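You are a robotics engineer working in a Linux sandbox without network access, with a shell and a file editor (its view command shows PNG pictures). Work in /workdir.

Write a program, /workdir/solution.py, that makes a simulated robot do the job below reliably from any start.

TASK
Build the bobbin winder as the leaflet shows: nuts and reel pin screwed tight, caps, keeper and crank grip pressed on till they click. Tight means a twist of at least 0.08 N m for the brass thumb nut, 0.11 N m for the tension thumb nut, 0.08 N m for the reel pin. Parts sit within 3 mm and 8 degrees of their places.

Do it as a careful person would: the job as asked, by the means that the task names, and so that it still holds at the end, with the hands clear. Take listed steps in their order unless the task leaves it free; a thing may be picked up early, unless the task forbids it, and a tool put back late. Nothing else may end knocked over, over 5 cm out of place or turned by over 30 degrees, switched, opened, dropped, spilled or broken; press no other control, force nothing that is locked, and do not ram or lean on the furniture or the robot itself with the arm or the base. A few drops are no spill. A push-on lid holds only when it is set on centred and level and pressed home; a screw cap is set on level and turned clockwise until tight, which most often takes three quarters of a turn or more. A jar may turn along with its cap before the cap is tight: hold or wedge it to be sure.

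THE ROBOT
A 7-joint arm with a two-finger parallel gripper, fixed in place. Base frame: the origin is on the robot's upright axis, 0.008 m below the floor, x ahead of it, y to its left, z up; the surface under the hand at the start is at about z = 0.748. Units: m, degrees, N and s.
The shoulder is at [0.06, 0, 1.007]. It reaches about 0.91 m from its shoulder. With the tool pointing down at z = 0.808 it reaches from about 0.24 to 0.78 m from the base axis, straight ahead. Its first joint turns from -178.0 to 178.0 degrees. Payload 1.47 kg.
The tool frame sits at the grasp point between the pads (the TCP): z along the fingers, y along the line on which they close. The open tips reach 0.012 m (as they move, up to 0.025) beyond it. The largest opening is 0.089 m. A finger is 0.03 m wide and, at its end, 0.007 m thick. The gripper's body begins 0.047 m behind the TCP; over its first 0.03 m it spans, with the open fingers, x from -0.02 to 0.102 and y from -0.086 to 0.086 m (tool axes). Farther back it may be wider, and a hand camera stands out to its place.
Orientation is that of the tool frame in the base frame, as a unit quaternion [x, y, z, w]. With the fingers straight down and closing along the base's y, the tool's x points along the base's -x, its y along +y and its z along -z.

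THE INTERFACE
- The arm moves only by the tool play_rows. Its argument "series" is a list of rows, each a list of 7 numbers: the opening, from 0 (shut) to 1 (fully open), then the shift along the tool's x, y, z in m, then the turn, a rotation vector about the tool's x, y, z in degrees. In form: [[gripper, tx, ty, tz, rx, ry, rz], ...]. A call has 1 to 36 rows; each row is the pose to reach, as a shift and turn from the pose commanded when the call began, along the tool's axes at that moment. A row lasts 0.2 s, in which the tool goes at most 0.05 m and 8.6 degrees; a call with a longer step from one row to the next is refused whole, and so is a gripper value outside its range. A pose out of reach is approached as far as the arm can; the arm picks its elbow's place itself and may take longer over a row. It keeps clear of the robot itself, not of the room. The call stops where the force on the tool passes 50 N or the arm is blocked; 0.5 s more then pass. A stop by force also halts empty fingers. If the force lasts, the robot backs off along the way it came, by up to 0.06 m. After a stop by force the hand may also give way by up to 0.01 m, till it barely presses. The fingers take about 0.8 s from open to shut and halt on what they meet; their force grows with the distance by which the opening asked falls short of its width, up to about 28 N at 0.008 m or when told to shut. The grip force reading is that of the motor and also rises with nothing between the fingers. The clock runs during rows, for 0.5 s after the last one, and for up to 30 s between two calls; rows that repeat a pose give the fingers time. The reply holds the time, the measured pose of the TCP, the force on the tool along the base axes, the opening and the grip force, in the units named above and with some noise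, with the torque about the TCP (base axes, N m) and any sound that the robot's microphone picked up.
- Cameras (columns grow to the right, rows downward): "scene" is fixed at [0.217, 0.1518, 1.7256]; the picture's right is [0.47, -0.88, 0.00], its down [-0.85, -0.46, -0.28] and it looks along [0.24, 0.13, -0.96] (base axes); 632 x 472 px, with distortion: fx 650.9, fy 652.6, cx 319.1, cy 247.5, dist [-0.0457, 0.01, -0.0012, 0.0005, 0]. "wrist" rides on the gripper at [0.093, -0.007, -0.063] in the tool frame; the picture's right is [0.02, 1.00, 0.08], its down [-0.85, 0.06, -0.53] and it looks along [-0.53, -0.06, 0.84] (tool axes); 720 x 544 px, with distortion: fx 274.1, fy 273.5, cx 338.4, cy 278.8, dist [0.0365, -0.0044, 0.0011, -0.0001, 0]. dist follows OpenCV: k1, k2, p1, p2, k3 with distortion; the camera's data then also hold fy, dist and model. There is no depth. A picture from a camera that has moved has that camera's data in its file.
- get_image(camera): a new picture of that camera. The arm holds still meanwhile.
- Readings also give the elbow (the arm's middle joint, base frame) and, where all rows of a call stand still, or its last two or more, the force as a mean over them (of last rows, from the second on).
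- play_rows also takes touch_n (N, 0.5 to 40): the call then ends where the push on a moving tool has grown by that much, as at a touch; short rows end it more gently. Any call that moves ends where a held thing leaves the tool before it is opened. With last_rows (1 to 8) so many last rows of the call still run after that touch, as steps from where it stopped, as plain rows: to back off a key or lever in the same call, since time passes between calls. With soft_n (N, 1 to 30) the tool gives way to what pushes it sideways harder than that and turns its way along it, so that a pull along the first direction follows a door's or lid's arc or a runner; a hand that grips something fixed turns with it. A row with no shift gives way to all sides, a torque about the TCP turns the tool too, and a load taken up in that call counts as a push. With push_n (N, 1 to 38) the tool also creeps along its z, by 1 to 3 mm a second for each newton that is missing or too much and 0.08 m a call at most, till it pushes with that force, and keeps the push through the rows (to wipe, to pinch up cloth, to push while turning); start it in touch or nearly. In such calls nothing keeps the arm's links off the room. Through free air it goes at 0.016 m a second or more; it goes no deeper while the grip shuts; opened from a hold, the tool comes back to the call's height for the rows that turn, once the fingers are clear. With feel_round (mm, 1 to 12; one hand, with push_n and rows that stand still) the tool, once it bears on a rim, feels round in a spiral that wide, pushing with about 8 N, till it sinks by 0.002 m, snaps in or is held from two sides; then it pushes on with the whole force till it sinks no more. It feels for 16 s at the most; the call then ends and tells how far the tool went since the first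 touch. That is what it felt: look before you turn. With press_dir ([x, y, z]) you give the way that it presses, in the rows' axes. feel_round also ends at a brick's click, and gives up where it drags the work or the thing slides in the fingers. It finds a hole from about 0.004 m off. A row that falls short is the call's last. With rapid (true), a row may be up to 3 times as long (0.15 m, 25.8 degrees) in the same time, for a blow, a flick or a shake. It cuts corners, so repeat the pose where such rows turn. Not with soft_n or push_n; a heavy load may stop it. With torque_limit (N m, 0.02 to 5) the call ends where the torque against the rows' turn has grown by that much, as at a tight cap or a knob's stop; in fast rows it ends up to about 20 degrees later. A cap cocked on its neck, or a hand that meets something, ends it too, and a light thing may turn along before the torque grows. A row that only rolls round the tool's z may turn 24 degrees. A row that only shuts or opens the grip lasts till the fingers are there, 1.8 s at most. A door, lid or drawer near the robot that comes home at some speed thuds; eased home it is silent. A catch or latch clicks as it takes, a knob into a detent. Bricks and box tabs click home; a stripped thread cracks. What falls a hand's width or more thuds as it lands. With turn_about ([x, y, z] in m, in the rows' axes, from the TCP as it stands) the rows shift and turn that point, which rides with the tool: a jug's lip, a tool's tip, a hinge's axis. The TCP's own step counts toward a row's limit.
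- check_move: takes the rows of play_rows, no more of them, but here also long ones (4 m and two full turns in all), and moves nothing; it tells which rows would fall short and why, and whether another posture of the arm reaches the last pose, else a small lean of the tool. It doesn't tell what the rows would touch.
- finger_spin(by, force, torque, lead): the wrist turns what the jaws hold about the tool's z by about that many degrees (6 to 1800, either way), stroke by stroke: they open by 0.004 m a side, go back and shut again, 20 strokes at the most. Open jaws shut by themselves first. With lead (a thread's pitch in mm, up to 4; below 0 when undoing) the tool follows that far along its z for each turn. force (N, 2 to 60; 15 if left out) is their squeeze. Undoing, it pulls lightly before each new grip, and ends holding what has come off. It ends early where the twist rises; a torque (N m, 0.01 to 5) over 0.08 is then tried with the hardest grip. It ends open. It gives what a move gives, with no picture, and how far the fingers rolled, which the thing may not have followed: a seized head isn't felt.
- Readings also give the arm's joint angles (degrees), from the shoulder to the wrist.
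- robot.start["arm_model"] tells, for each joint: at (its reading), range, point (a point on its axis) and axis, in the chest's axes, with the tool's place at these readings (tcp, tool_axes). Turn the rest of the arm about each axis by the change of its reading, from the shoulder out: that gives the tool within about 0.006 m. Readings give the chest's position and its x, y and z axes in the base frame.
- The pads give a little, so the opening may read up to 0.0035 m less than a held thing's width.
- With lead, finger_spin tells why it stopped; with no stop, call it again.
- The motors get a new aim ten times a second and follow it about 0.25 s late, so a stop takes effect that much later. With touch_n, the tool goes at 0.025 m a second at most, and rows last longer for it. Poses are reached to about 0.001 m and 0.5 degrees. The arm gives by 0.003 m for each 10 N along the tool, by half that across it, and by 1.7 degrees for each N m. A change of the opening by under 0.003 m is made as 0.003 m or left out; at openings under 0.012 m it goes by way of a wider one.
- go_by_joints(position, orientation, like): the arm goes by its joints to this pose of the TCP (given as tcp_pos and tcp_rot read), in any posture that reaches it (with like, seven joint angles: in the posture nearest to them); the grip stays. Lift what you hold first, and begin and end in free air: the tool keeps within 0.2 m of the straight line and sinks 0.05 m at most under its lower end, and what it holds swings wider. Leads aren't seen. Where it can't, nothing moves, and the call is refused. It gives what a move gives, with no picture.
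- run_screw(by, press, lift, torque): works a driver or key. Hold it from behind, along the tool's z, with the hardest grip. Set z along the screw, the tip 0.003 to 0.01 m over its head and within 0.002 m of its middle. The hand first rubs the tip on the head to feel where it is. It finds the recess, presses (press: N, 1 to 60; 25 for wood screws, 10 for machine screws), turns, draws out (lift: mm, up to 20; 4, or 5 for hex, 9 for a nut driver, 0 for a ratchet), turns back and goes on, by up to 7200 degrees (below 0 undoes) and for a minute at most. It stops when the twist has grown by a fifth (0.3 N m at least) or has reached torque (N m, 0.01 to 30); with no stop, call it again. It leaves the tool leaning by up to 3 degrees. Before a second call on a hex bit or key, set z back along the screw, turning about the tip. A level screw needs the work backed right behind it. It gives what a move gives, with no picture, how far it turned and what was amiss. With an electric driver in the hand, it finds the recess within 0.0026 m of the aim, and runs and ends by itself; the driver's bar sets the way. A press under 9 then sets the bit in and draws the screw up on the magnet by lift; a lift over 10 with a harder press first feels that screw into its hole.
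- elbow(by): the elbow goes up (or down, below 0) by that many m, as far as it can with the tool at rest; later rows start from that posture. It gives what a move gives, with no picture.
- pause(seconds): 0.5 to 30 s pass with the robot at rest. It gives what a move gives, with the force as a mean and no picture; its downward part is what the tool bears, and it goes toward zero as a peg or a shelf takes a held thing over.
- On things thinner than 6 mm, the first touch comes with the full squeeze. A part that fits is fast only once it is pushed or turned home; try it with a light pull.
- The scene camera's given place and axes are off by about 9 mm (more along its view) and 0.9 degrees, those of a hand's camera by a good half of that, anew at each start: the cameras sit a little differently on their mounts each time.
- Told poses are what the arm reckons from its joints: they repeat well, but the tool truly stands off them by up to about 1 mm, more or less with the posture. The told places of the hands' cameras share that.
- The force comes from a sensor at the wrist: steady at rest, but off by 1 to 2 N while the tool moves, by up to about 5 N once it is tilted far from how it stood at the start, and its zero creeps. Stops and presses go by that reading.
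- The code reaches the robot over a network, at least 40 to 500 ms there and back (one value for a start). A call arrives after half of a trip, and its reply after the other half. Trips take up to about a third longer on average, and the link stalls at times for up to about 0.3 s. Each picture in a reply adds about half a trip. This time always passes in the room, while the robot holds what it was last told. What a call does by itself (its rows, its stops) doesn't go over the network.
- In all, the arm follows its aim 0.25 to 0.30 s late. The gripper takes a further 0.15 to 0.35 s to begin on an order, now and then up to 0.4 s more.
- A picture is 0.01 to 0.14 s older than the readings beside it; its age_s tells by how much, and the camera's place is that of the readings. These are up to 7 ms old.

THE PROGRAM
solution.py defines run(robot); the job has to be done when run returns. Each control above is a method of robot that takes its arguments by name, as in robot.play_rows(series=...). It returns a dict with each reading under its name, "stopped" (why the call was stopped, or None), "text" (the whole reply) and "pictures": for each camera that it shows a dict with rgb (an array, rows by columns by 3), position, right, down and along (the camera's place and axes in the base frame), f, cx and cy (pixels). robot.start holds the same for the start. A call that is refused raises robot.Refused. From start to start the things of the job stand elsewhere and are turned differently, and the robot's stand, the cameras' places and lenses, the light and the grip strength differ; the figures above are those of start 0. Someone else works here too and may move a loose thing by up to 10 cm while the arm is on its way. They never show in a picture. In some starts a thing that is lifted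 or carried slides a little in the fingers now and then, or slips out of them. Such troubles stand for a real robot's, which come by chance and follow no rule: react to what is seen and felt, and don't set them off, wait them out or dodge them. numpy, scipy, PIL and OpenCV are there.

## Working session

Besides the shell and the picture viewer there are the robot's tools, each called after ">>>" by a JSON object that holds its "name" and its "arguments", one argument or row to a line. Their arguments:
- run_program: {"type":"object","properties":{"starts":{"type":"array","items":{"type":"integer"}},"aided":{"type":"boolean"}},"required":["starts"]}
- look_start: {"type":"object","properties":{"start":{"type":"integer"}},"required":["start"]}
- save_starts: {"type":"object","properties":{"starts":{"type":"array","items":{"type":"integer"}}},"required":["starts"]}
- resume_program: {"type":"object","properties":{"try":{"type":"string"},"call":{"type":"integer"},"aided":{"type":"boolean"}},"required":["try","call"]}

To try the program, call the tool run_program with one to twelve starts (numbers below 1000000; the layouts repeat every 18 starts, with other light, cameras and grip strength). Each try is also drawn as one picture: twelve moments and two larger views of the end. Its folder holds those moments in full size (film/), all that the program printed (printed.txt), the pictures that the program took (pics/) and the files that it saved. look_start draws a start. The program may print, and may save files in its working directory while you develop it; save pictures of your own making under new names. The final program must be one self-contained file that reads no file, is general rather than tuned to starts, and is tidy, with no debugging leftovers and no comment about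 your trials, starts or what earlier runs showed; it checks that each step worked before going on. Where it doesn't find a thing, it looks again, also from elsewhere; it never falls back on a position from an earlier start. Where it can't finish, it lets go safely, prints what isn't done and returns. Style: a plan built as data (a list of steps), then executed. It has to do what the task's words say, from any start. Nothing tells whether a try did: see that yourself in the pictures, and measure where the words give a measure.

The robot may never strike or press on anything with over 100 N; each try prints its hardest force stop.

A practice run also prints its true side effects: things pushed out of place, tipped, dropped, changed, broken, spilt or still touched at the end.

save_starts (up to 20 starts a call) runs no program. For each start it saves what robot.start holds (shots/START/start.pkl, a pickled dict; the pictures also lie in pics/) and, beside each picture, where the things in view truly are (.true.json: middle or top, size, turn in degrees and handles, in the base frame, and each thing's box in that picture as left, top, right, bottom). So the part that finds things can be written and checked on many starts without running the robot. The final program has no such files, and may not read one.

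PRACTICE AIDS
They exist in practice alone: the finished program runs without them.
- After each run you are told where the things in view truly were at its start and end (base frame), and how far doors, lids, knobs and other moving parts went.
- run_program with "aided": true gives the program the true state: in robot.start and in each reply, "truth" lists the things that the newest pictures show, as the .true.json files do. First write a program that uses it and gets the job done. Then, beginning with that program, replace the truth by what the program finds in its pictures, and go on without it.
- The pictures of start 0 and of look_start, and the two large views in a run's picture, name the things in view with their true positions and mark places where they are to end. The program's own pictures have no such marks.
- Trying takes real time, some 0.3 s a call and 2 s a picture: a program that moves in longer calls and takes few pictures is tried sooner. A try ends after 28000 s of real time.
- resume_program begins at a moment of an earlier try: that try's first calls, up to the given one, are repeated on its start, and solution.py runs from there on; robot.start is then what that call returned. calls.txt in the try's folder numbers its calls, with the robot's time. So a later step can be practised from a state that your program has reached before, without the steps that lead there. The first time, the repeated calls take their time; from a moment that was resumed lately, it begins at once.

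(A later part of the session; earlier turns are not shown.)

```bash
cd /workdir && cat mk.sh && wc -l src/*.py && cat x_run.py
```

```text
#!/bin/bash
cd /workdir; cat src/*.py x_log.py x_run.py > solution.py; python3 -m py_compile solution.py
    58 src/a_head.py
    69 src/b_kin.py
   137 src/c_view.py
   247 src/d_shape.py
   113 src/e_base.py
    88 src/f_table.py
   345 src/g_find.py
   112 src/h_arm.py
   159 src/i_space.py
   264 src/j_bench.py
   140 src/k_grasp.py
   518 src/l_job.py
    16 src/m_run.py
  2266 total
_run=run; _do=Job.do; _prep=Job.prepare; STATES=[]; JOBS=[]
def do(job,step):
    r=job.arm.robot; r.say('STEP',step.part); STATES.append(copy.deepcopy(dict(state(job.bench),n=r.n))); return _do(job,step)
def prep(job):
    JOBS.append(job); _prep(job)
    if job.bench.missing: print('missing',job.bench.missing)
    for x in job.bench.loose: job.arm.robot.say('found',x.name,x.middle*1e3,'tilt %.0f'%x.tilt)
Job.do=do; Job.prepare=prep
def run(robot):
    robot=Spy(robot)
    try: _run(robot); JOBS[0].bench.look()
    finally: robot.dump(states=STATES,**state(JOBS[0].bench))
import os
_N=int(''.join(c for c in os.getcwd().split('start')[-1] if c.isdigit()) or 0) if 'start' in os.getcwd() else 0
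if 900<=_N<1800:
    _rng=np.random.default_rng(_N); _travel=Job.travel; _drops=set(_rng.choice(19,5,replace=False))|({15} if _N%2 else set())
    def travel(job,space,pose):
        k=len(STATES)-1
        if job.hold and k in _drops:
            _drops.discard(k); job.arm.lift_elbow(); way=space.route(pose,0.0,bounds(job.hold))
            if way:
                job.arm.follow(way[:1+int(len(way)*_rng.uniform(.25,.85))]); job.arm.grip(job.arm.width+.008); job.arm.grip(0)
                job.arm.robot.say('DROPPED',job.hold.name); raise Trouble('the held thing left the tool')
        return _travel(job,space,pose)
    Job.travel=travel
if 1800<=_N<2700:
    _rng=np.random.default_rng(_N); _travel=Job.travel; _drops=set(_rng.choice(19,5,replace=False))|({15} if _N%2 else set())
    def travel(job,space,pose):
        k=len(STATES)-1
        if job.hold and k in _drops:
            _drops.discard(k); b=job.bench
            for spot in b.free_spots(b.base.top,max(job.hold.radius,job.hold.height/2),False):
                P=[]
                for h in _rng.uniform(0,360,4):
                    R=facing(h,-60); t=job.hold.moved(0,R); P.append((spot-np.r_[t.middle[:2],min(t.hull()[:,2].min(),-.027)-.004],R))
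                P=space.pick_of(P,fingers_round(job.hold),least=.004)
                if P and space.route(P,0.0,bounds(job.hold)):
                    _travel(job,space,P); job.arm.grip(job.arm.width+.008); job.arm.rise(job.arm.tcp[2]+.05); job.arm.grip(0)
                    job.arm.robot.say('DROPPED',job.hold.name); raise Trouble('the held thing left the tool')
        return _travel(job,space,pose)
    Job.travel=travel
```

```bash
cd /workdir && cat src/l_job.py src/m_run.py
```

```text
# A part goes on a post: its foot passes the entry height and ends at the seat (nominal mm over the plate).
Step = namedtuple("Step", "part post entry seat finish twist", defaults=("set", 0.0))
STEPS = [
    Step("spacer collar", "wheel post", 37, 0),
    Step("spacer collar", "idler post", 30.3, 0),
    Step("spacer collar", "spindle post", 16.8, 0),
    Step("spindle pulley", "spindle post", 16.8, 7.7),
    Step("hand wheel", "wheel post", 37, 7.7),
    Step("idler wheel", "idler post", 30.3, 7.7),
    Step("brass thumb nut", "wheel post", 37, 28.3, "screw", 0.08),
    Step("idler cap", "idler post", 30.3, 21.6, "press"),
    Step("crank grip", "crank pin", 33.7, 18.0, "press"),
    Step("bobbin", "spindle post", 39.7, 19.5),
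    Step("bobbin keeper", "spindle post", 39.7, 31.3, "press"),
    Step("tension disc", "tension post", 35.5, 7.7),
    Step("tension disc", "tension post", 35.5, 10.7),
    Step("tension spring", "tension post", 35.5, 13.7),
    Step("tension thumb nut", "tension post", 35.5, 26.3, "screw", 0.11),
    Step("reel pin", "reel boss", 7.7, 1.2, "screw", 0.08),
    Step("felt washer", "reel boss", 77.2, 17.5),
    Step("thread reel", "reel boss", 77.2, 21.5),
    Step("reel cap", "reel boss", 77.2, 68.8, "press"),
]
# How far a thread leads in one turn, in mm.
LEAD = 0.9


class Job:
    """Carries out the steps."""

    def __init__(self, robot):
        self.arm = Arm(robot)
        self.bench = Bench(self.arm)
        self.sought, self.hold, self.last_seen, self.crank, self.setbacks = None, None, None, 0.0, 0
        self.near_post, self.base_moved, self.doubted, self.fumbled = False, False, False, []

    def prepare(self):
        self.bench.find_base()
        self.bench.feel_plate()
        self.stand_back()
        self.bench.missing = [step.part for step in STEPS] + ["pin holder"]
        self.bench.search()

    def local(self, step, height):
        if step.post == "crank pin":
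            return POSTS["wheel post"] + CRANK_THROW * level(self.crank) + height * UP
        return POSTS[step.post] + height * UP

    def target(self, step, height=None):
        base = self.bench.base
        return Body(step.part, base.place(self.local(step, step.seat if height is None else height)), UP, base.scale)

    def travel(self, space, pose):
        """Goes to a pose, low over the table if a part is held and over everything if not."""
        self.arm.lift_elbow()
        if self.hold:
            self.arm.follow(space.route(pose, 0.0, bounds(self.hold)))
        else:
            self.arm.follow(space.route(pose, space.table + HIGH * (apart(pose[0], self.arm.tcp) > 0.03)))

    def reach(self, pose, opening):
        """Sets the empty fingers to an opening, high above everything, and goes to a pose."""
        self.arm.rise(self.bench.base.table + HIGH)
        self.arm.grip(opening)
        self.travel(self.bench.space(), pose)

    def stand_back(self):
        """Lifts the empty hand clear of everything and opens it, so that the camera sees between the fingers."""
        arm, space = self.arm, self.bench.space()
        arm.rise(space.table + HIGH)
        inward, heading = (self.bench.base.top - arm.tcp) * [1, 1, 0], heading_and_pitch(arm.tool)[0]
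        poses = [arm.pose] + [(np.r_[(arm.tcp + share * inward)[:2], space.table + HIGH], facing(heading + swing))
                              for share in (0.25, 0.5, 0.75, 1) for swing in (0, 40, -40, 90, -90)]
        first = space.allows(poses, finger_boxes(FULL_WIDTH), 0.008).argmax()
        if first:
            self.travel(space, poses[first])
        arm.grip(FULL_WIDTH)

    def locate(self, name):
        bench = self.bench
        for near in [self.last_seen] * (self.last_seen is not None) + [None, None]:
            if any(body.name == name for body in bench.loose) and (name not in bench.missing or near is None):
                break
            self.stand_back()
            bench.search(near)
        self.last_seen = None
        bodies = [body for body in bench.loose if body.name == name]
        if not bodies:
            bench.in_vain = []
            raise Trouble(f"the {name} was not found")
        self.sought = min(bodies, key=lambda body: body.tilt + apart(body.foot, bench.base.top))
        self.last_seen = self.sought.middle
        return self.sought

    def grips(self, body):
        return abs(self.arm.width - grip_width(body) + 0.5 * MM) < 2.5 * MM

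    def seize(self, body, p, R):
        """Slides the fingers round a part till they are in that pose, and shuts them on it."""
        arm = self.arm
        arm.move(p - 0.010 * R[:, 2], R, 0.005, touch_n=5)
        if arm.stopped or not arm.move(p, R, 0.004, touch_n=5) and np.linalg.norm(p - arm.tcp) > 1.5 * MM:
            raise Trouble(f"the fingers met something on their way to the {body.name}")
        hold, opening = squared(body.within(*arm.pose)), arm.opening
        arm.grip(0)
        if not self.grips(body):
            arm.grip(opening)
            raise Trouble(f"the fingers did not close on the {body.name}")
        self.hold = hold

    def shift_on_table(self, body):
        """How far a part stands from where it was thought to. One that doesn't show in the hand's shade is sought once more."""
        view = self.bench.look()
        view.shade = 0.7
        score, seen = slide([view], body, NUDGES)
        shift = fit_body([view], seen, np.eye(3)[:2] * MM).foot - body.foot
        self.arm.robot.say("seen %.2f" % score, shift[:2] * 1e3)
        self.doubted = score < 0.1 and not self.doubted
        if self.doubted:
            raise Trouble(f"the {body.name} is no longer where it was")
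        return shift * ramp(np.linalg.norm(shift), -0.5 * MM, 1.5 * MM) * (score > 0.1)

    def ways_to_take(self, body, tilt=0):
        """Grasps of a part, the best first, but those like one that has just failed last."""
        ways = itertools.islice(grasps(self.bench.space(body), body, tilt), 60)
        if not self.fumbled:
            return ways
        return sorted(ways, key=lambda grasp: sum(np.linalg.norm(grasp.pose[1] - R) < 0.5 for R in self.fumbled))

    def take(self, body, grasp):
        """Looks at the part once more, and picks it up."""
        arm, bench = self.arm, self.bench
        self.reach(hover(grasp), grip_width(body) + grasp.slack)
        bench.lose(body)
        arm.robot.say("take", body.name, 0, "[] hold", grasp.hold.foot * 1e3, np.round(heading_and_pitch(grasp.pose[1])))
        shift = self.shift_on_table(body)
        self.fumbled.append(grasp.pose[1])
        self.seize(body.posed(body.middle + shift), grasp.pose[0] + shift, grasp.pose[1])
        self.fumbled.pop()
        self.near_post, self.sought, bench.in_vain = False, None, []
        if body.name in HOLDERS and not self.setbacks:
            bench.pedestals.append(Body("pin holder", np.r_[body.foot[:2], bench.ground(body.foot) + MM], UP, body.scale))
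        arm.rise(arm.tcp[2] + LIFT)
        self.check_hold()

    def check_hold(self):
        if not self.arm.holds:
            raise Trouble(f"the {self.hold.name} slipped from the fingers")

    def resting_place(self, hold, tilt, near, ignored=None):
        """A pose in which to set a held part down with that tilt, and how it will then lie; None if there is none."""
        space, fingers = self.bench.space(ignored), fingers_round(hold)
        exact, pitch = pitch_for(hold, tilt), best_pitch(hold, tilt)
        if not can_rest(hold, tilt):
            return None
        for spot in self.bench.free_spots(near, hold.height / 2 if tilt else hold.radius, hold.name == "crank grip" and not tilt):
            poses = []
            for heading in range(0, 360, 20):
                R = facing(heading, pitch)
                turned = hold.moved(0, R)
                poses.append((spot - np.r_[turned.middle[:2], turned.hull()[:, 2].min()], R))
            fine = space.allows(poses, fingers, 0.005) & space.allows([(p + LIFT * UP, R) for p, R in poses], fingers)
            poses = list(itertools.compress(poses, fine))
            while poses:
                pose = space.pick_of(poses, fingers)
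                if self.hold and not space.route((pose[0] + LIFT * UP, pose[1]), 0.0, bounds(hold)):
                    break
                axis = UP if tilt == 0 else facing(heading_and_pitch(pose[1])[0], exact) @ hold.axis
                body = hold.posed(spot + (hold.height / 2 if tilt == 0 else hold.radius) * UP, axis)
                if tilt == 0 or next(grasps(space, body), None):
                    return pose, body
                poses = [other for other in poses if other is not pose]
        return None

    def set_down(self, pose, body):
        arm, (p, R) = self.arm, pose
        self.travel(self.bench.space(), (p + LIFT * UP, R))
        arm.move(p - 0.006 * UP, R, 0.003, touch_n=3)
        arm.grip(grip_width(body) + SLACK)
        self.hold, self.last_seen = None, body.middle
        arm.rise(arm.tcp[2] + body.height + 0.015)

    def rearrange(self, body):
        """Sets a part that can't go straight to its post down upright in the open, or at least lying handily."""
        for tilt in (0, 90) if body.tilt > 45 else (0,):
            tried = []
            for grasp in self.ways_to_take(body, tilt):
                if all(np.linalg.norm(grasp.hold.at(-15) - hold.at(-15)) > 2 * MM for hold in tried):
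                    tried.append(grasp.hold)
                    rest = self.resting_place(grasp.hold, tilt, body.middle, body)
                    if rest:
                        self.take(body, grasp)
                        return self.set_down(*rest)
        self.drag(body)

    def drag(self, body):
        """Draws a part that the fingers can't get round toward the open, with their shut tips on its top."""
        arm, poses = self.arm, way_to_drag(self.bench.space(body), body)
        if not poses:
            raise Trouble(f"the hand can't get at the {body.name}")
        p, R = poses[0]
        self.reach((p + 0.015 * UP, R), 0)
        if arm.move(p - 0.004 * UP, R, 0.002, touch_n=2.5):
            raise Trouble(f"the {body.name} is no longer where it was")
        arm.bear_down([(arm.tcp + further - p, R) for further, _ in poses], 3)
        self.bench.lose(body)

    def pose_on_post(self, step, hold, heading=None):
        """The pose in which the held part is on its seat; None if the hand can't be there."""
        space, target, fingers = self.bench.space(), self.target(step), fingers_round(hold, 0.007)
        headings = self.bench.base.yaw + np.arange(0, 360, 10) if heading is None else [heading]
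        poses = [(target.foot - R @ hold.foot, R) for R in (facing(way, pitch_for(hold)) for way in headings)]
        above = (step.entry - step.seat + 16) * MM * UP
        fine = space.allows(poses, fingers, 0.0) & space.allows([(p + above, R) for p, R in poses], fingers)
        costs = np.abs(np.sin(np.radians(np.subtract(headings, self.bench.base.yaw))))
        if step.finish == "screw":
            costs = -np.cumprod([np.roll(fine, k) for k in range(16)], 0).sum(0) / 8
        return space.pick_of(list(itertools.compress(poses, fine)), fingers, costs[fine], 0.0) if fine.any() else None

    def fetch(self, step):
        """Gets the step's part into the hand so that it can go on its post; gives the hand's heading there, if that matters."""
        bench = self.bench
        for _ in range(5):
            body = self.locate(step.part)
            if body.tilt == 0:
                wheel = step.part == "hand wheel"
                swing = bench.base.yaw - bench.crank_heading(self.views_of_wheel(body), body) if wheel else None
                for grasp in self.ways_to_take(body):
                    heading = heading_and_pitch(grasp.pose[1])[0] + swing if wheel else None
                    if self.pose_on_post(step, grasp.hold, heading):
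                        self.take(body, grasp)
                        return heading
            self.rearrange(body)
        raise Trouble(f"the {step.part} could not be stood up")

    def views_of_wheel(self, wheel):
        return self.bench.views_round(wheel.at(15), 0.12, self.bench.stands[0].heading + np.array([-70, 70]))

    def views_of_post(self, step):
        """Views of the step's place from both sides of the base."""
        bench = self.bench
        self.stand_back()
        for _ in range(2):
            views = bench.views_round(self.target(step).middle, 0.12, bench.base.yaw + np.array([-90, 90]))
            if bench.follow_base(views):
                return views
            bench.find_base_again()
        raise Trouble("the base can't be made out")

    def note_crank(self, views, name="crank pin"):
        bench = self.bench
        others = [body for body in bench.assembly() if body.name != "crank pin"]
        wheel = next(body for body in others if body.name == "hand wheel")
        self.crank = wrap(bench.crank_heading([view.past(others) for view in views], wheel, name) - bench.base.yaw)
        self.arm.robot.say("crank", self.crank)
        pin = POSTS["wheel post"] + CRANK_THROW * level(self.crank) + 17.7 * UP
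        bench.built = [entry for entry in bench.built if entry[0] != "crank pin"] + [("crank pin", pin)]

    def set_crank(self, step):
        """Turns the crank by its grip till it points at the idler, as on the leaflet."""
        for tries_left in (2, 1, 0):
            self.note_crank(self.views_of_post(step), step.part)
            if abs(self.crank) < 3 or not tries_left or not self.take_on_post(step, 0):
                return
            p, R = self.arm.pose
            arc = np.linspace(self.crank, 0, int(abs(self.crank) / 5) + 2)[1:]
            self.arm.play([(p + CRANK_THROW * MM * (level(angle) - level(self.crank)) @ turn(UP, -self.bench.base.yaw), R)
                           for angle in arc], touch_n=6)
            self.let_go_on_post(step)

    def above_seat(self, step):
        """How far the held part is above its seat, in nominal mm."""
        return (self.hold.moved(*self.arm.pose).foot - self.target(step).foot)[2] / (MM * self.hold.scale)

    def bring(self, step, heading):
        """Brings the held part to just above its post."""
        arm, bench = self.arm, self.bench
        pose = self.pose_on_post(step, self.hold, heading)
        if not pose:
            raise Trouble(f"the hand can't bring the {step.part} to its post")
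        R = pose[1]
        self.travel(bench.space(), (self.target(step, step.entry + 14).foot - R @ self.hold.foot, R))
        view = bench.look()
        if not bench.follow_base([view.past([self.hold.moved(*arm.pose)])]):
            self.base_moved = True
            raise Trouble("the base is no longer where it was")
        arm.robot.say("inhand [0 0]")
        arm.move(self.target(step, step.entry + 6).foot - R @ self.hold.foot, R, 0.004, touch_n=5)

    def lower(self, step):
        """Lowers the held part down its post as far as it goes lightly, feeling round wherever it catches."""
        arm = self.arm
        R = facing(heading_and_pitch(arm.tool)[0], pitch_for(self.hold))
        threaded = {"set": step.entry - step.seat - 3.5, "screw": step.entry - step.seat + 4, "press": 3.7 + self.setbacks / 3}[step.finish]
        goal = self.target(step, step.seat - (0.5 if step.finish == "set" else 3)).foot - R @ self.hold.foot
        for tries_left in (3, 2, 1, 0):
            arm.move(goal, R, 0.003, touch_n=5)
            self.check_hold()
            if self.above_seat(step) < (2 if step.finish == "set" else threaded) or not tries_left:
                break
            arm.robot.say("caught", self.above_seat(step))
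            arm.feel_round(2 if self.above_seat(step) < threaded else 4)
            goal = np.r_[arm.tcp[:2], goal[2]]
        if self.above_seat(step) > threaded:
            raise Trouble(f"the {step.part} did not go onto its post")

    def let_go_on_post(self, step):
        target = self.target(step)
        if self.hold:
            self.arm.move(self.arm.tcp + 1.5 * MM * UP)
        self.arm.grip(grip_width(target) + 0.007)
        self.hold, self.last_seen = None, target.foot
        top = max(self.target(step, step.entry).foot[2], target.foot[2] + target.height + 0.004)
        self.arm.rise(top + tip_reach(self.arm.width) + 0.014)

    def press(self, step):
        """Presses a cap with the shut finger tips till it clicks."""
        arm, target, space = self.arm, self.target(step), self.bench.space()
        home = target.foot + (target.height + tip_reach(0)) * UP
        pose = space.pick_of([(home, facing(heading)) for heading in range(0, 360, 10)], finger_boxes(0))
        if not pose:
            raise Trouble(f"the hand can't get onto the {step.part}")
        arm.grip(0)
        self.travel(space, (home + 0.016 * UP, pose[1]))
        arm.move(home - 0.003 * UP, pose[1], 0.003, touch_n=4)
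        rest = arm.force
        for _ in range(20):
            push, off = arm.force - rest, arm.tcp - home
            if arm.clicks and push[2] > 12 or np.linalg.norm(push) > 42 or off[2] < -0.004:
                break
            if not arm.move(arm.tcp + (0.2 * MM * push - off) * [1, 1, 0] - (0.004 if push[2] < 25 else 0.002) * UP, step=0.002):
                break
        arm.robot.say("pressed", (arm.tcp - home) * 1e3, arm.force)
        arm.rise(home[2] + 0.018)
        arm.grip(grip_width(target) + SLACK)
        if not arm.clicks:
            raise Trouble(f"the {step.part} did not click")

    def turned(self, step, angles):
        """The hand's poses as it turns clockwise about the step's post and follows the thread down."""
        axis, (p, R) = self.target(step).foot, self.arm.pose
        if apart(p, axis) < 2 * MM:
            axis = p
        return [(axis + turn(UP, -angle) @ (p - axis) - LEAD * MM * angle / 360 * UP, turn(UP, -angle) @ R) for angle in angles]

    def stroke_on(self, part, depth):
        """The heading from which fingers that cover this much (mm) of a part can turn it furthest: its length and pose."""
        centre = part.at(part.band[2] - depth) + tip_reach(grip_width(part)) * UP
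        headings = heading_and_pitch(self.arm.tool)[0] + np.arange(185, -186, -5)
        fine = self.bench.space().allows([(centre, facing(way)) for way in headings], fingers_round(part, 0.005), 0.0015)
        runs = np.cumprod([np.r_[fine[k:], np.zeros(k)] for k in range(34)], 0).sum(0)
        first = np.argmax(runs - np.abs(np.arange(len(runs)) - 4) / 100)
        return 5.0 * (runs[first] - 1), (centre, facing(headings[first]))

    def start_thread(self, step):
        """Turns the held part onto its thread under a light push, till it resists a pull."""
        arm, fingers = self.arm, fingers_round(self.hold, 0.005)
        for _ in range(3):
            poses = self.turned(step, np.arange(0, 121 if abs(pitch_for(self.hold)) < 5 else 46, 5))
            poses = leading(poses, self.bench.space().allows(poses, fingers, 0.0)) or poses[:1]
            pull = arm.bear_down(poses, 5, 5, torque_limit=0.12)
            arm.robot.say("pull", len(poses), pull, self.above_seat(step))
            self.check_hold()
            if pull > 1.5:
                return arm.move(arm.tcp - GIVE * pull * UP)
            arm.follow([(p + 0.004 * UP, R) for p, R in poses[::-1]])
            self.lower(step)
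            arm.feel_round(4)
        raise Trouble(f"the {step.part} did not take on its thread")

    def twist(self, step, stroke):
        """Grips the part and turns it by up to that stroke; gives how far it went, and whether it then bears the twist with a margin."""
        arm = self.arm
        rest, zero, before = arm.force, arm.torque[2], heading_and_pitch(arm.tool)[0]
        arm.grip(0)
        if not self.grips(self.target(step)):
            raise Trouble(f"the {step.part} was lost while it was turned")
        centring = 0.2 * MM * (arm.force - rest) * [1, 1, 0] * (apart(arm.force, rest) > 2)
        arm.play([(p + centring, R) for p, R in self.turned(step, np.linspace(0, stroke, int(stroke / 8) + 2)[1:])], torque_limit=0.08)
        done, firm = wrap(before - heading_and_pitch(arm.tool)[0] - 90) + 90, 0
        easy = 0 if arm.stopped or arm.torque[2] - zero > 0.04 else 3
        while easy < (12 if firm else 3):
            twist = arm.torque[2] - zero
            easy, firm = (0 if twist > 0.04 else easy + 1), firm + (twist > 1.4 * step.twist)
            if twist > 1.9 * step.twist or firm > 7 and twist > 1.4 * step.twist:
                arm.robot.say("tight", twist, firm)
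                return done, True
            if done > stroke - 2:
                break
            arm.play(self.turned(step, (1.5, 3)))
            done += 3
        return done, False

    def screw(self, step):
        """Turns a part down its thread, stroke by stroke, till it is tight; gives the degrees that took."""
        self.start_thread(step)
        rise, total, unloaded = np.clip(self.above_seat(step), 0, 5.7), 0.0, []
        _, low, high = BANDS[step.part]
        self.hold = None
        while total < 4500:
            part = self.target(step, step.seat + rise)
            self.arm.grip(grip_width(part) + 0.005)
            unloaded.append(self.arm.force[2])
            stroke, pose = max((self.stroke_on(part, depth) for depth in (high - low, 4.5)), key=lambda option: option[0])
            if stroke < 20:
                raise Trouble(f"there is no room to turn the {step.part}")
            self.roll_to(pose, part)
            too_low = self.arm.force[2] > min(unloaded) + 3
            done, tight = self.twist(step, stroke)
            rise, total = max(rise - LEAD * done / 360, 0) + 1.5 * too_low, total + max(done, 20)
            if tight:
                self.arm.robot.say("total", total)
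                return total
        raise Trouble(f"the {step.part} did not get tight")

    def roll_to(self, pose, part):
        """Rolls the open fingers round a part to a pose, rising over whatever is in the way."""
        arm, space, (p, R) = self.arm, self.bench.space(), pose
        arm.lift_elbow()
        rolls = space.postures(np.array([p, arm.tcp]), np.array([R, arm.tool]))[0][:, 6]
        swings = [turn(UP, angle) @ R for angle in np.linspace(rolls[0] - rolls[1], 0, 24)]
        for rise in np.arange(0, 0.03, 0.003) + max(arm.tcp[2] - p[2] - MM, 0):
            path = [(p + rise * UP, S) for S in swings]
            if abs(heading_and_pitch(arm.tool)[1]) < 5 and space.allows(path, fingers_round(part, 0.005), 0.0008)[1:].all():
                return arm.follow([path[0], path[12], path[-1], pose])
        self.travel(self.bench.space(added=[part]), pose)

    def height_on_post(self, step, views):
        """How far (mm) above its seat the pictures show the part; None if they don't show it on its post."""
        rises = np.arange(-1, step.entry - step.seat + 1, 0.5)
        views = [view.past(self.bench.assembly()) for view in views]
        scores = agreement(views, self.target(step), lattice([0], [0], rises)) * np.where(rises < 1.6, 1.5, 1.0)
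        self.arm.robot.say("onpost %.2f" % scores.max(), rises[scores.argmax()])
        return rises[scores.argmax()] if scores.max() > 0.16 else None

    def take_on_post(self, step, rise):
        """Takes hold of the step's part if it is on its post, about so far above its seat; tells whether it is."""
        arm, part = self.arm, self.target(step, step.seat + (rise if rise and rise > 2 else 0))
        reach = tip_reach(grip_width(part)) + max(part.band[1], 1) * MM
        pose = self.pose_on_post(step, part._replace(foot=reach * UP, axis=-UP))
        if pose:
            self.reach((pose[0] + ((step.entry - step.seat + 16) * MM + part.height) * UP, pose[1]), grip_width(part) + 0.007)
            try:
                self.seize(part, part.foot + reach * UP, pose[1])
            except Trouble:
                arm.rise(self.bench.base.table + HIGH)
        return self.hold is not None

    def attempt(self, step):
        arm, bench = self.arm, self.bench
        if self.base_moved:
            self.stand_back()
            bench.find_base_again()
            self.base_moved = False
        felt = self.near_post and self.take_on_post(step, self.height_on_post(step, self.views_of_post(step)))
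        if not felt:
            if step.post == "crank pin":
                self.note_crank(self.views_of_post(step))
            self.bring(step, self.fetch(step))
            arm.clicks = 0
        self.near_post = True
        self.lower(step)
        arm.robot.say("left", self.above_seat(step))
        home = self.screw(step) > 1400 if step.finish == "screw" else self.above_seat(step) < 2 or step.finish == "press"
        self.let_go_on_post(step)
        if step.finish == "press":
            self.press(step)
        if step.post == "crank pin":
            self.set_crank(step)
        views = [bench.look()]
        if not (home and (self.height_on_post(step, views) is not None or felt)):
            views = self.views_of_post(step)
            rise = self.height_on_post(step, views)
            if rise is None or rise > 2:
                raise Trouble(f"the {step.part} is not seen on its seat")
        bench.missing.remove(step.part)
        bench.built.append((step.part, self.local(step, step.seat)))
        if step.part in ("hand wheel", "idler wheel"):
            self.note_crank(views)

    def free_hand(self, step):
        """Leaves whatever the hand holds on its post or sets it down, and lifts the hand clear."""
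        arm = self.arm
        if self.hold and arm.holds:
            clear = (step.entry - step.seat + 14 - self.above_seat(step)) * MM * self.near_post
            if clear <= 0 or arm.move(arm.tcp + clear * UP, step=0.004, touch_n=4):
                rest = self.resting_place(self.hold, 0, arm.tcp) or self.resting_place(self.hold, 90, arm.tcp)
                self.near_post = False
                if rest:
                    self.set_down(*rest)
        if self.hold:
            self.hold, self.last_seen = None, arm.tcp
        if arm.holds:
            arm.grip(arm.width + 0.007)
        arm.rise(self.bench.base.table + HIGH)

    def do(self, step):
        self.sought, self.last_seen, self.near_post, self.fumbled = None, None, False, []
        for self.setbacks in range(10):
            try:
                if self.sought:
                    self.bench.lose(self.sought)
                    self.bench.in_vain.append(self.sought.middle)
                    self.sought = None
                if self.setbacks:
                    self.free_hand(step)
                return self.attempt(step)
            except MISHAPS as mishap:
                self.arm.robot.say("TROUBLE", mishap)
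                print(f"{step.part}: {mishap}")
        raise Trouble(f"the {step.part} could not be fitted")

    def withdraw(self, step):
        if self.bench.base:
            self.free_hand(step)
            self.stand_back()


def run(robot):
    job, steps = Job(robot), list(STEPS)
    try:
        job.prepare()
        while steps:
            job.do(steps[0])
            steps.pop(0)
        print("The bobbin winder is built.")
    except MISHAPS as mishap:
        print(f"Stopped, since {mishap}. Not fitted: {', '.join(step.part for step in steps)}.")
    try:
        job.withdraw(steps[0] if steps else STEPS[-1])
    except MISHAPS as mishap:
        print(f"The hand could not be withdrawn: {mishap}.")
```

```bash
cd /workdir && cat src/a_head.py src/h_arm.py src/k_grasp.py
```

```text
"""Builds the bobbin winder shown on the leaflet."""
import copy
import heapq
import itertools
from collections import namedtuple
from functools import cached_property, partial

import cv2
import numpy as np
from scipy import ndimage
from scipy.optimize import least_squares, linear_sum_assignment
from scipy.spatial import KDTree
from scipy.spatial.transform import Rotation as Rot

MM = 0.001
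UP = np.array([0.0, 0.0, 1.0])


def unit(v):
    v = np.asarray(v, float)
    return v / np.maximum(np.linalg.norm(v, axis=-1, keepdims=True), 1e-12)


def wrap(degrees):
    return (degrees + 180.0) % 360.0 - 180.0


def bearing(v):
    return np.degrees(np.arctan2(v[1], v[0]))


def level(heading):
    """The horizontal unit vector with that heading."""
    return np.array([np.cos(np.radians(heading)), np.sin(np.radians(heading)), 0.0])


def turn(axis, degrees):
    return Rot.from_rotvec(np.asarray(axis, float) * np.radians(degrees)).as_matrix()


def facing(heading, pitch=0.0):
    """Tool axes with the fingers down and the camera looking toward the heading; pitch swings the fingers that way."""
    return turn(UP, heading) @ turn([0, 1, 0], 180.0 - pitch)


def ramp(value, low, high):
    """0 at low, 1 at high, and level beyond them."""
    return np.clip((value - low) / (high - low), 0.0, 1.0)


def leading(items, flags):
    """The items up to the first whose flag is false."""
    return items[:int(np.cumprod(flags).sum())]


def apart(a, b):
    """The distance between points as seen from above."""
    return np.linalg.norm((np.asarray(a) - b)[..., :2], axis=-1)


# How far the arm gives to each newton of a push from below.
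GIVE = 0.5 * MM


class Trouble(Exception):
    """A move or a check didn't turn out as it should."""


# What may go wrong in a step: also a reckoning that fails on pictures with nothing of use in them.
MISHAPS = (Trouble, ValueError, IndexError)


def between(start, end, step=0.03):
    """Poses from one to another, near enough to each other to be rows."""
    (p, R), (q, S) = start, end
    swing = Rot.from_matrix(R.T @ S).as_rotvec()
    count = int(max(np.linalg.norm(q - p) / step, np.degrees(np.linalg.norm(swing)) / 8.2)) + 1
    return [(p + share * (q - p), R @ Rot.from_rotvec(share * swing).as_matrix()) for share in np.arange(1, count + 1) / count]


class Arm:
    """The robot's controls, with poses in the base frame, and its latest readings."""

    def __init__(self, robot):
        self.robot, self.chain = robot, Chain(robot.start)
        self.clicks = 0
        self.note(robot.start)
        self.opening = self.width
        self.camera = (np.array(robot.start["pictures"]["wrist"]["position"]) - self.tcp) @ self.tool

    def note(self, reply):
        self.tcp, self.tool = np.array(reply["tcp_pos"]), Rot.from_quat(reply["tcp_rot"]).as_matrix()
        self.force, self.torque = np.array(reply["ft_force"]), np.array(reply["wrist_torque"])
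        self.width, self.joints = reply["gripper_width"], np.array(reply["joint angles"])
        self.stopped = reply.get("stopped")
        heard = " ".join(line for line in reply.get("text", "").splitlines() if line.startswith("heard"))
        self.clicks += "snap" in heard or "click" in heard

    def call(self, control, **arguments):
        try:
            self.note(getattr(self.robot, control)(**arguments))
        except self.robot.Refused as refusal:
            raise Trouble(f"the robot refused a move ({refusal})")

    @property
    def pose(self):
        return self.tcp, self.tool

    def play(self, poses, **options):
        """Goes through the poses; tells whether it got to their end."""
        while poses:
            swings = Rot.from_matrix([self.tool.T @ R for _, R in poses[:36]]).as_rotvec(degrees=True)
            count = int(np.cumprod(np.linalg.norm(swings, axis=1) < 170).sum())
            series = [[min(self.opening / FULL_WIDTH, 1.0), *((p - self.tcp) @ self.tool), *swing]
                      for (p, _), swing in zip(poses, swings[:count])]
            self.call("play_rows", series=np.array(series).tolist(), **options)
            if self.stopped:
                return False
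            poses = poses[count:] and between(self.pose, poses[count]) + poses[count + 1:]
        return True

    def move(self, p, R=None, step=0.02, **options):
        return self.play(between(self.pose, (p, self.tool if R is None else R), step), **options)

    def through(self, waypoints):
        return [pose for start, end in zip([self.pose] + waypoints, waypoints) for pose in between(start, end)]

    def follow(self, waypoints):
        """Goes through the waypoints in free air."""
        if not waypoints:
            raise Trouble("there is no free way for the hand")
        p, R = waypoints[-1]
        if self.play(self.through(waypoints)) and np.linalg.norm(self.force) < 15:
            if np.linalg.norm(p - self.tcp) < 2 * MM or self.move(p, R) and np.linalg.norm(p - self.tcp) < 4 * MM:
                return
        raise Trouble(f"the arm stopped short ({self.stopped or 'held up or out of reach'})")

    def rise(self, height):
        """Goes straight up to that height, or as far as the arm reaches, also out of a push."""
        for _ in range(3):
            poses = between(self.pose, (np.r_[self.tcp[:2], height], self.tool), 0.012)
            poses = leading(poses, self.chain.inverse(*zip(*poses))[1] > 0)
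            if self.tcp[2] < height - 2 * MM and not self.play(poses) and "left the tool" not in self.stopped:
                raise Trouble(f"the hand was stopped as it rose ({self.stopped})")

    def lift_elbow(self):
        q, margin = self.chain.inverse(*self.pose)
        if margin[0] > 0 and abs(wrap(q[0, 6] - self.joints[6])) > 6:
            self.call("elbow", by=0.2)

    @property
    def holds(self):
        return self.width > self.opening + 0.003

    def grip(self, opening):
        self.opening = float(np.clip(opening, 0, FULL_WIDTH))
        self.play([self.pose] * 2)

    def bear_down(self, poses, push, pull=0.0, **options):
        """Goes through the poses with a push, then eases it off or turns it into a pull; gives the pull that it then feels."""
        rest = self.force[2]
        self.play(poses, push_n=push, press_dir=(-UP @ self.tool).tolist(), **options)
        self.move(self.tcp + GIVE * (max(self.force[2] - rest, 0) + pull) * UP, step=0.003)
        return rest - self.force[2]

    def feel_round(self, width):
        self.bear_down([self.pose] * 3, 6, feel_round=width)

    def picture(self, mount):
        return View(self.robot.get_image(camera="wrist")["pictures"]["wrist"], self.tcp, self.tool, self.width, mount)


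# Half the width of a pad.
PAD = 0.015
# How much wider than a part the fingers open to go round it.
SLACK = 0.010
# The least and the most that the hand can pitch close to the table.
PITCHES = (-60, 24)
# How far a part is lifted before it is carried.
LIFT = 0.025
Grasp = namedtuple("Grasp", "pose hold slack")


def grip_width(body):
    return 2 * body.band[0] * MM * body.scale


def fingers_round(body, slack=SLACK):
    return finger_boxes(grip_width(body) + slack, grip_width(body))


def tip_corners(body, slack=SLACK):
    """Points on the ends of the fingers, both shut on a part and opened round it."""
    half = grip_width(body) / 2 / MM + np.array([1, slack / 2 / MM + 8])
    return lattice((-15, 0, 15), np.r_[half, -half], [tip_reach(grip_width(body)) / MM])


def bounds(body):
    points = body.hull()
    return np.array([[points.min(0), points.max(0)]])


def squared(hold):
    """A part between the fingers as it lies once they have shut on it."""
    return hold.posed(hold.middle * [1, 0, 1], hold.axis * [1, 0, 1])


def pitch_for(hold, tilt=0.0):
    """The pitch of the hand, nearest to straight down, at which a held part has that tilt."""
    upright = np.degrees(np.arctan2(-hold.axis[0], -hold.axis[2]))
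    return min(wrap(upright + tilt), wrap(upright - tilt), key=abs)


def best_pitch(hold, tilt):
    """The nearest that the hand can come to that pitch close to the table."""
    return np.clip(pitch_for(hold, tilt), PITCHES[0] - 36 * hold.by_shaft, PITCHES[1])


def hover(grasp):
    """The pose short of a grasp from which the fingers slide round the part."""
    p, R = grasp.pose
    return p - R[:, 2] * (tip_reach(grip_width(grasp.hold)) - bounds(grasp.hold)[0, 0, 2] + 0.016), R


def lean_left(hold, tilt):
    """How far a held part stays from that tilt at the hand's best pitch, as a share of what it would fall back from."""
    lean = pitch_for(hold, tilt) - best_pitch(hold, tilt)
    return abs(lean / (tilt - np.degrees(np.arctan2(grip_width(hold), hold.height))))


def can_rest(hold, tilt):
    """Whether a held part can be set down at that tilt without the fingers touching down first."""
    tips, part = ((points @ facing(0, best_pitch(hold, tilt))[2]).min() for points in (tip_corners(hold), hold.hull()))
    return lean_left(hold, tilt) < 0.72 and tips > part - 0.0015 * (hold.height < 0.005)


def approaches(body, tilt):
    """Yields the tool's axes, with a cost, in which a part can be taken so as to be set down at that tilt."""
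    if 1 < body.tilt < 179:
        headings = {bearing(body.axis) + side + skew: abs(skew) / 4 for side in (0, 180) for skew in (0, -7, 7, -14, 14)}
    else:
        headings = dict.fromkeys(range(0, 360, 10), 0.0)
    for (heading, cost), pitch in itertools.product(headings.items(), range(PITCHES[0], PITCHES[1], 10)):
        R = facing(heading, pitch)
        lean = lean_left(body.within(0, R), tilt)
        if lean < 0.7:
            yield R, cost + 6 * lean + (pitch != 0) + max(pitch / 10, -pitch / 20)


def grasps_with(space, body, tilt, slack):
    _, low, high = body.band
    half, tip, fingers = (high - low) / 2 * MM * body.scale, tip_reach(grip_width(body)), fingers_round(body, slack)
    seats = np.array([(x * MM, 0, tip - depth) for x in (0, -5, 5, -9, 9, -12, 12)
                      for depth in (half, *MM * np.array([-2, -1, 0, 0.5, 1, 2, 3, 4, 6, 8]))])
    R, costs = (np.array(column) for column in zip(*approaches(body, tilt)))
    p = body.at((low + high) / 2) - seats @ R.transpose(0, 2, 1)
    band = seats[:, None] + np.linspace(-half, half, 21)[:, None] * (body.axis @ R)[:, None, None]
    margin = np.minimum(PAD - np.abs(band[..., 0]), tip - band[..., 2])
    covered = (margin > -1e-5).mean(-1) * 2 * half
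    corners = p[:, :, None] + (tip_corners(body, slack) @ R.transpose(0, 2, 1))[:, None]
    above = (corners[..., 2] - space.ground(corners)).min(-1)
    fine = (covered > min(0.003, 0.8 * half)) & (margin.max(-1) > min(0.25 * slack, 0.8 * half)) & (above > 0.2 * MM)
    if body.tilt == 0:
        fine &= corners[..., 2].min(-1) > body.at(min(low - 0.1, max(low - 1, 1.2)))[2]
    costs = (3 * ramp(covered, min(2 * half, 0.010), 0) + ramp(margin.max(-1), 0.005, 0.002) + 2 * ramp(above, 1.3 * MM, 0)
             + (np.abs(seats[:, 0]) + np.abs(tip - half - seats[:, 2]) / 2) / 0.015 + costs[:, None])
    costs = np.where(fine, costs, np.inf).reshape(len(R), 7, -1)
    turns, offsets = np.nonzero(np.isfinite(costs).any(2))
    depths = costs.argmin(2)[turns, offsets]
    p, R, costs = p[turns, offsets * costs.shape[2] + depths], R[turns], costs[turns, offsets, depths]
    if not len(p):
        return
    q, fine = space.postures(p, R)
    waiting = [(costs[k] + space.awkwardness(q[[k]], 1.0)[0], k, False) for k in np.flatnonzero(fine)]
    heapq.heapify(waiting)
    while waiting:
        _, k, checked = heapq.heappop(waiting)
        grasp = Grasp((p[k], R[k]), squared(body.within(p[k], R[k])), slack)
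        if not checked:
            room = space.clearance(p[[k]], R[[k]], fingers)[0] if can_rest(grasp.hold, tilt) else 0.0
            if room > 0.5 * MM:
                heapq.heappush(waiting, (costs[k] + space.awkwardness(q[[k]], room)[0], k, True))
        elif space.allows([*between(grasp.pose, hover(grasp), 0.015), (p[k] + LIFT * UP, R[k])], fingers, 0.5 * MM).all():
            yield grasp


def grasps(space, body, tilt=0):
    """Yields the ways in which the hand can take a part so as to set it down at that tilt, the best first."""
    for slack in (SLACK, 0.0039) if next(approaches(body, tilt), None) else ():
        yield from grasps_with(space, body, tilt, slack)


def way_to_drag(space, body):
    """Poses in which the shut finger tips draw a part away from what hems it in; None if they can't get onto it."""
    points, ways = body.hull(), []
    top = points[points[:, 2] > points[:, 2].max() - MM].mean(0)
    others = KDTree(space.points[space.points[:, 2] > points[:, 2].min(), :2])
    for way in range(0, 360, 15):
        shifts = np.outer(np.linspace(0, 0.03, 11), level(way))
        swept = points + shifts[:, None]
        room = np.minimum(others.query(swept[..., :2])[0], space.from_tall_things(swept)).min(1)
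        climb = (space.ground(swept) - swept[..., 2]).max(1)
        if room.min() > min(room[0] - MM, 2 * MM) and climb[3:].max() < 3 * MM:
            ways.append((0.2 * apart(top + shifts[-1], space.stands[0].place(-0.17, 0)) - min(room[-1], 0.025), way, shifts))
    for (_, way, shifts), pitch, swing in itertools.product(sorted(ways), (0, -20, -40), (0, 180, 90, -90, 45, -45, 135, -135)):
        R = facing(way + swing, pitch)
        poses = [(top + shift - R @ [-(PAD - MM) * (pitch < 0), 0, tip_reach(0)], R) for shift in shifts]
        if space.allows([*poses, (poses[0][0] + 0.015 * UP, R)], finger_boxes(0), 0.5 * MM).all():
            return poses
    return None
```

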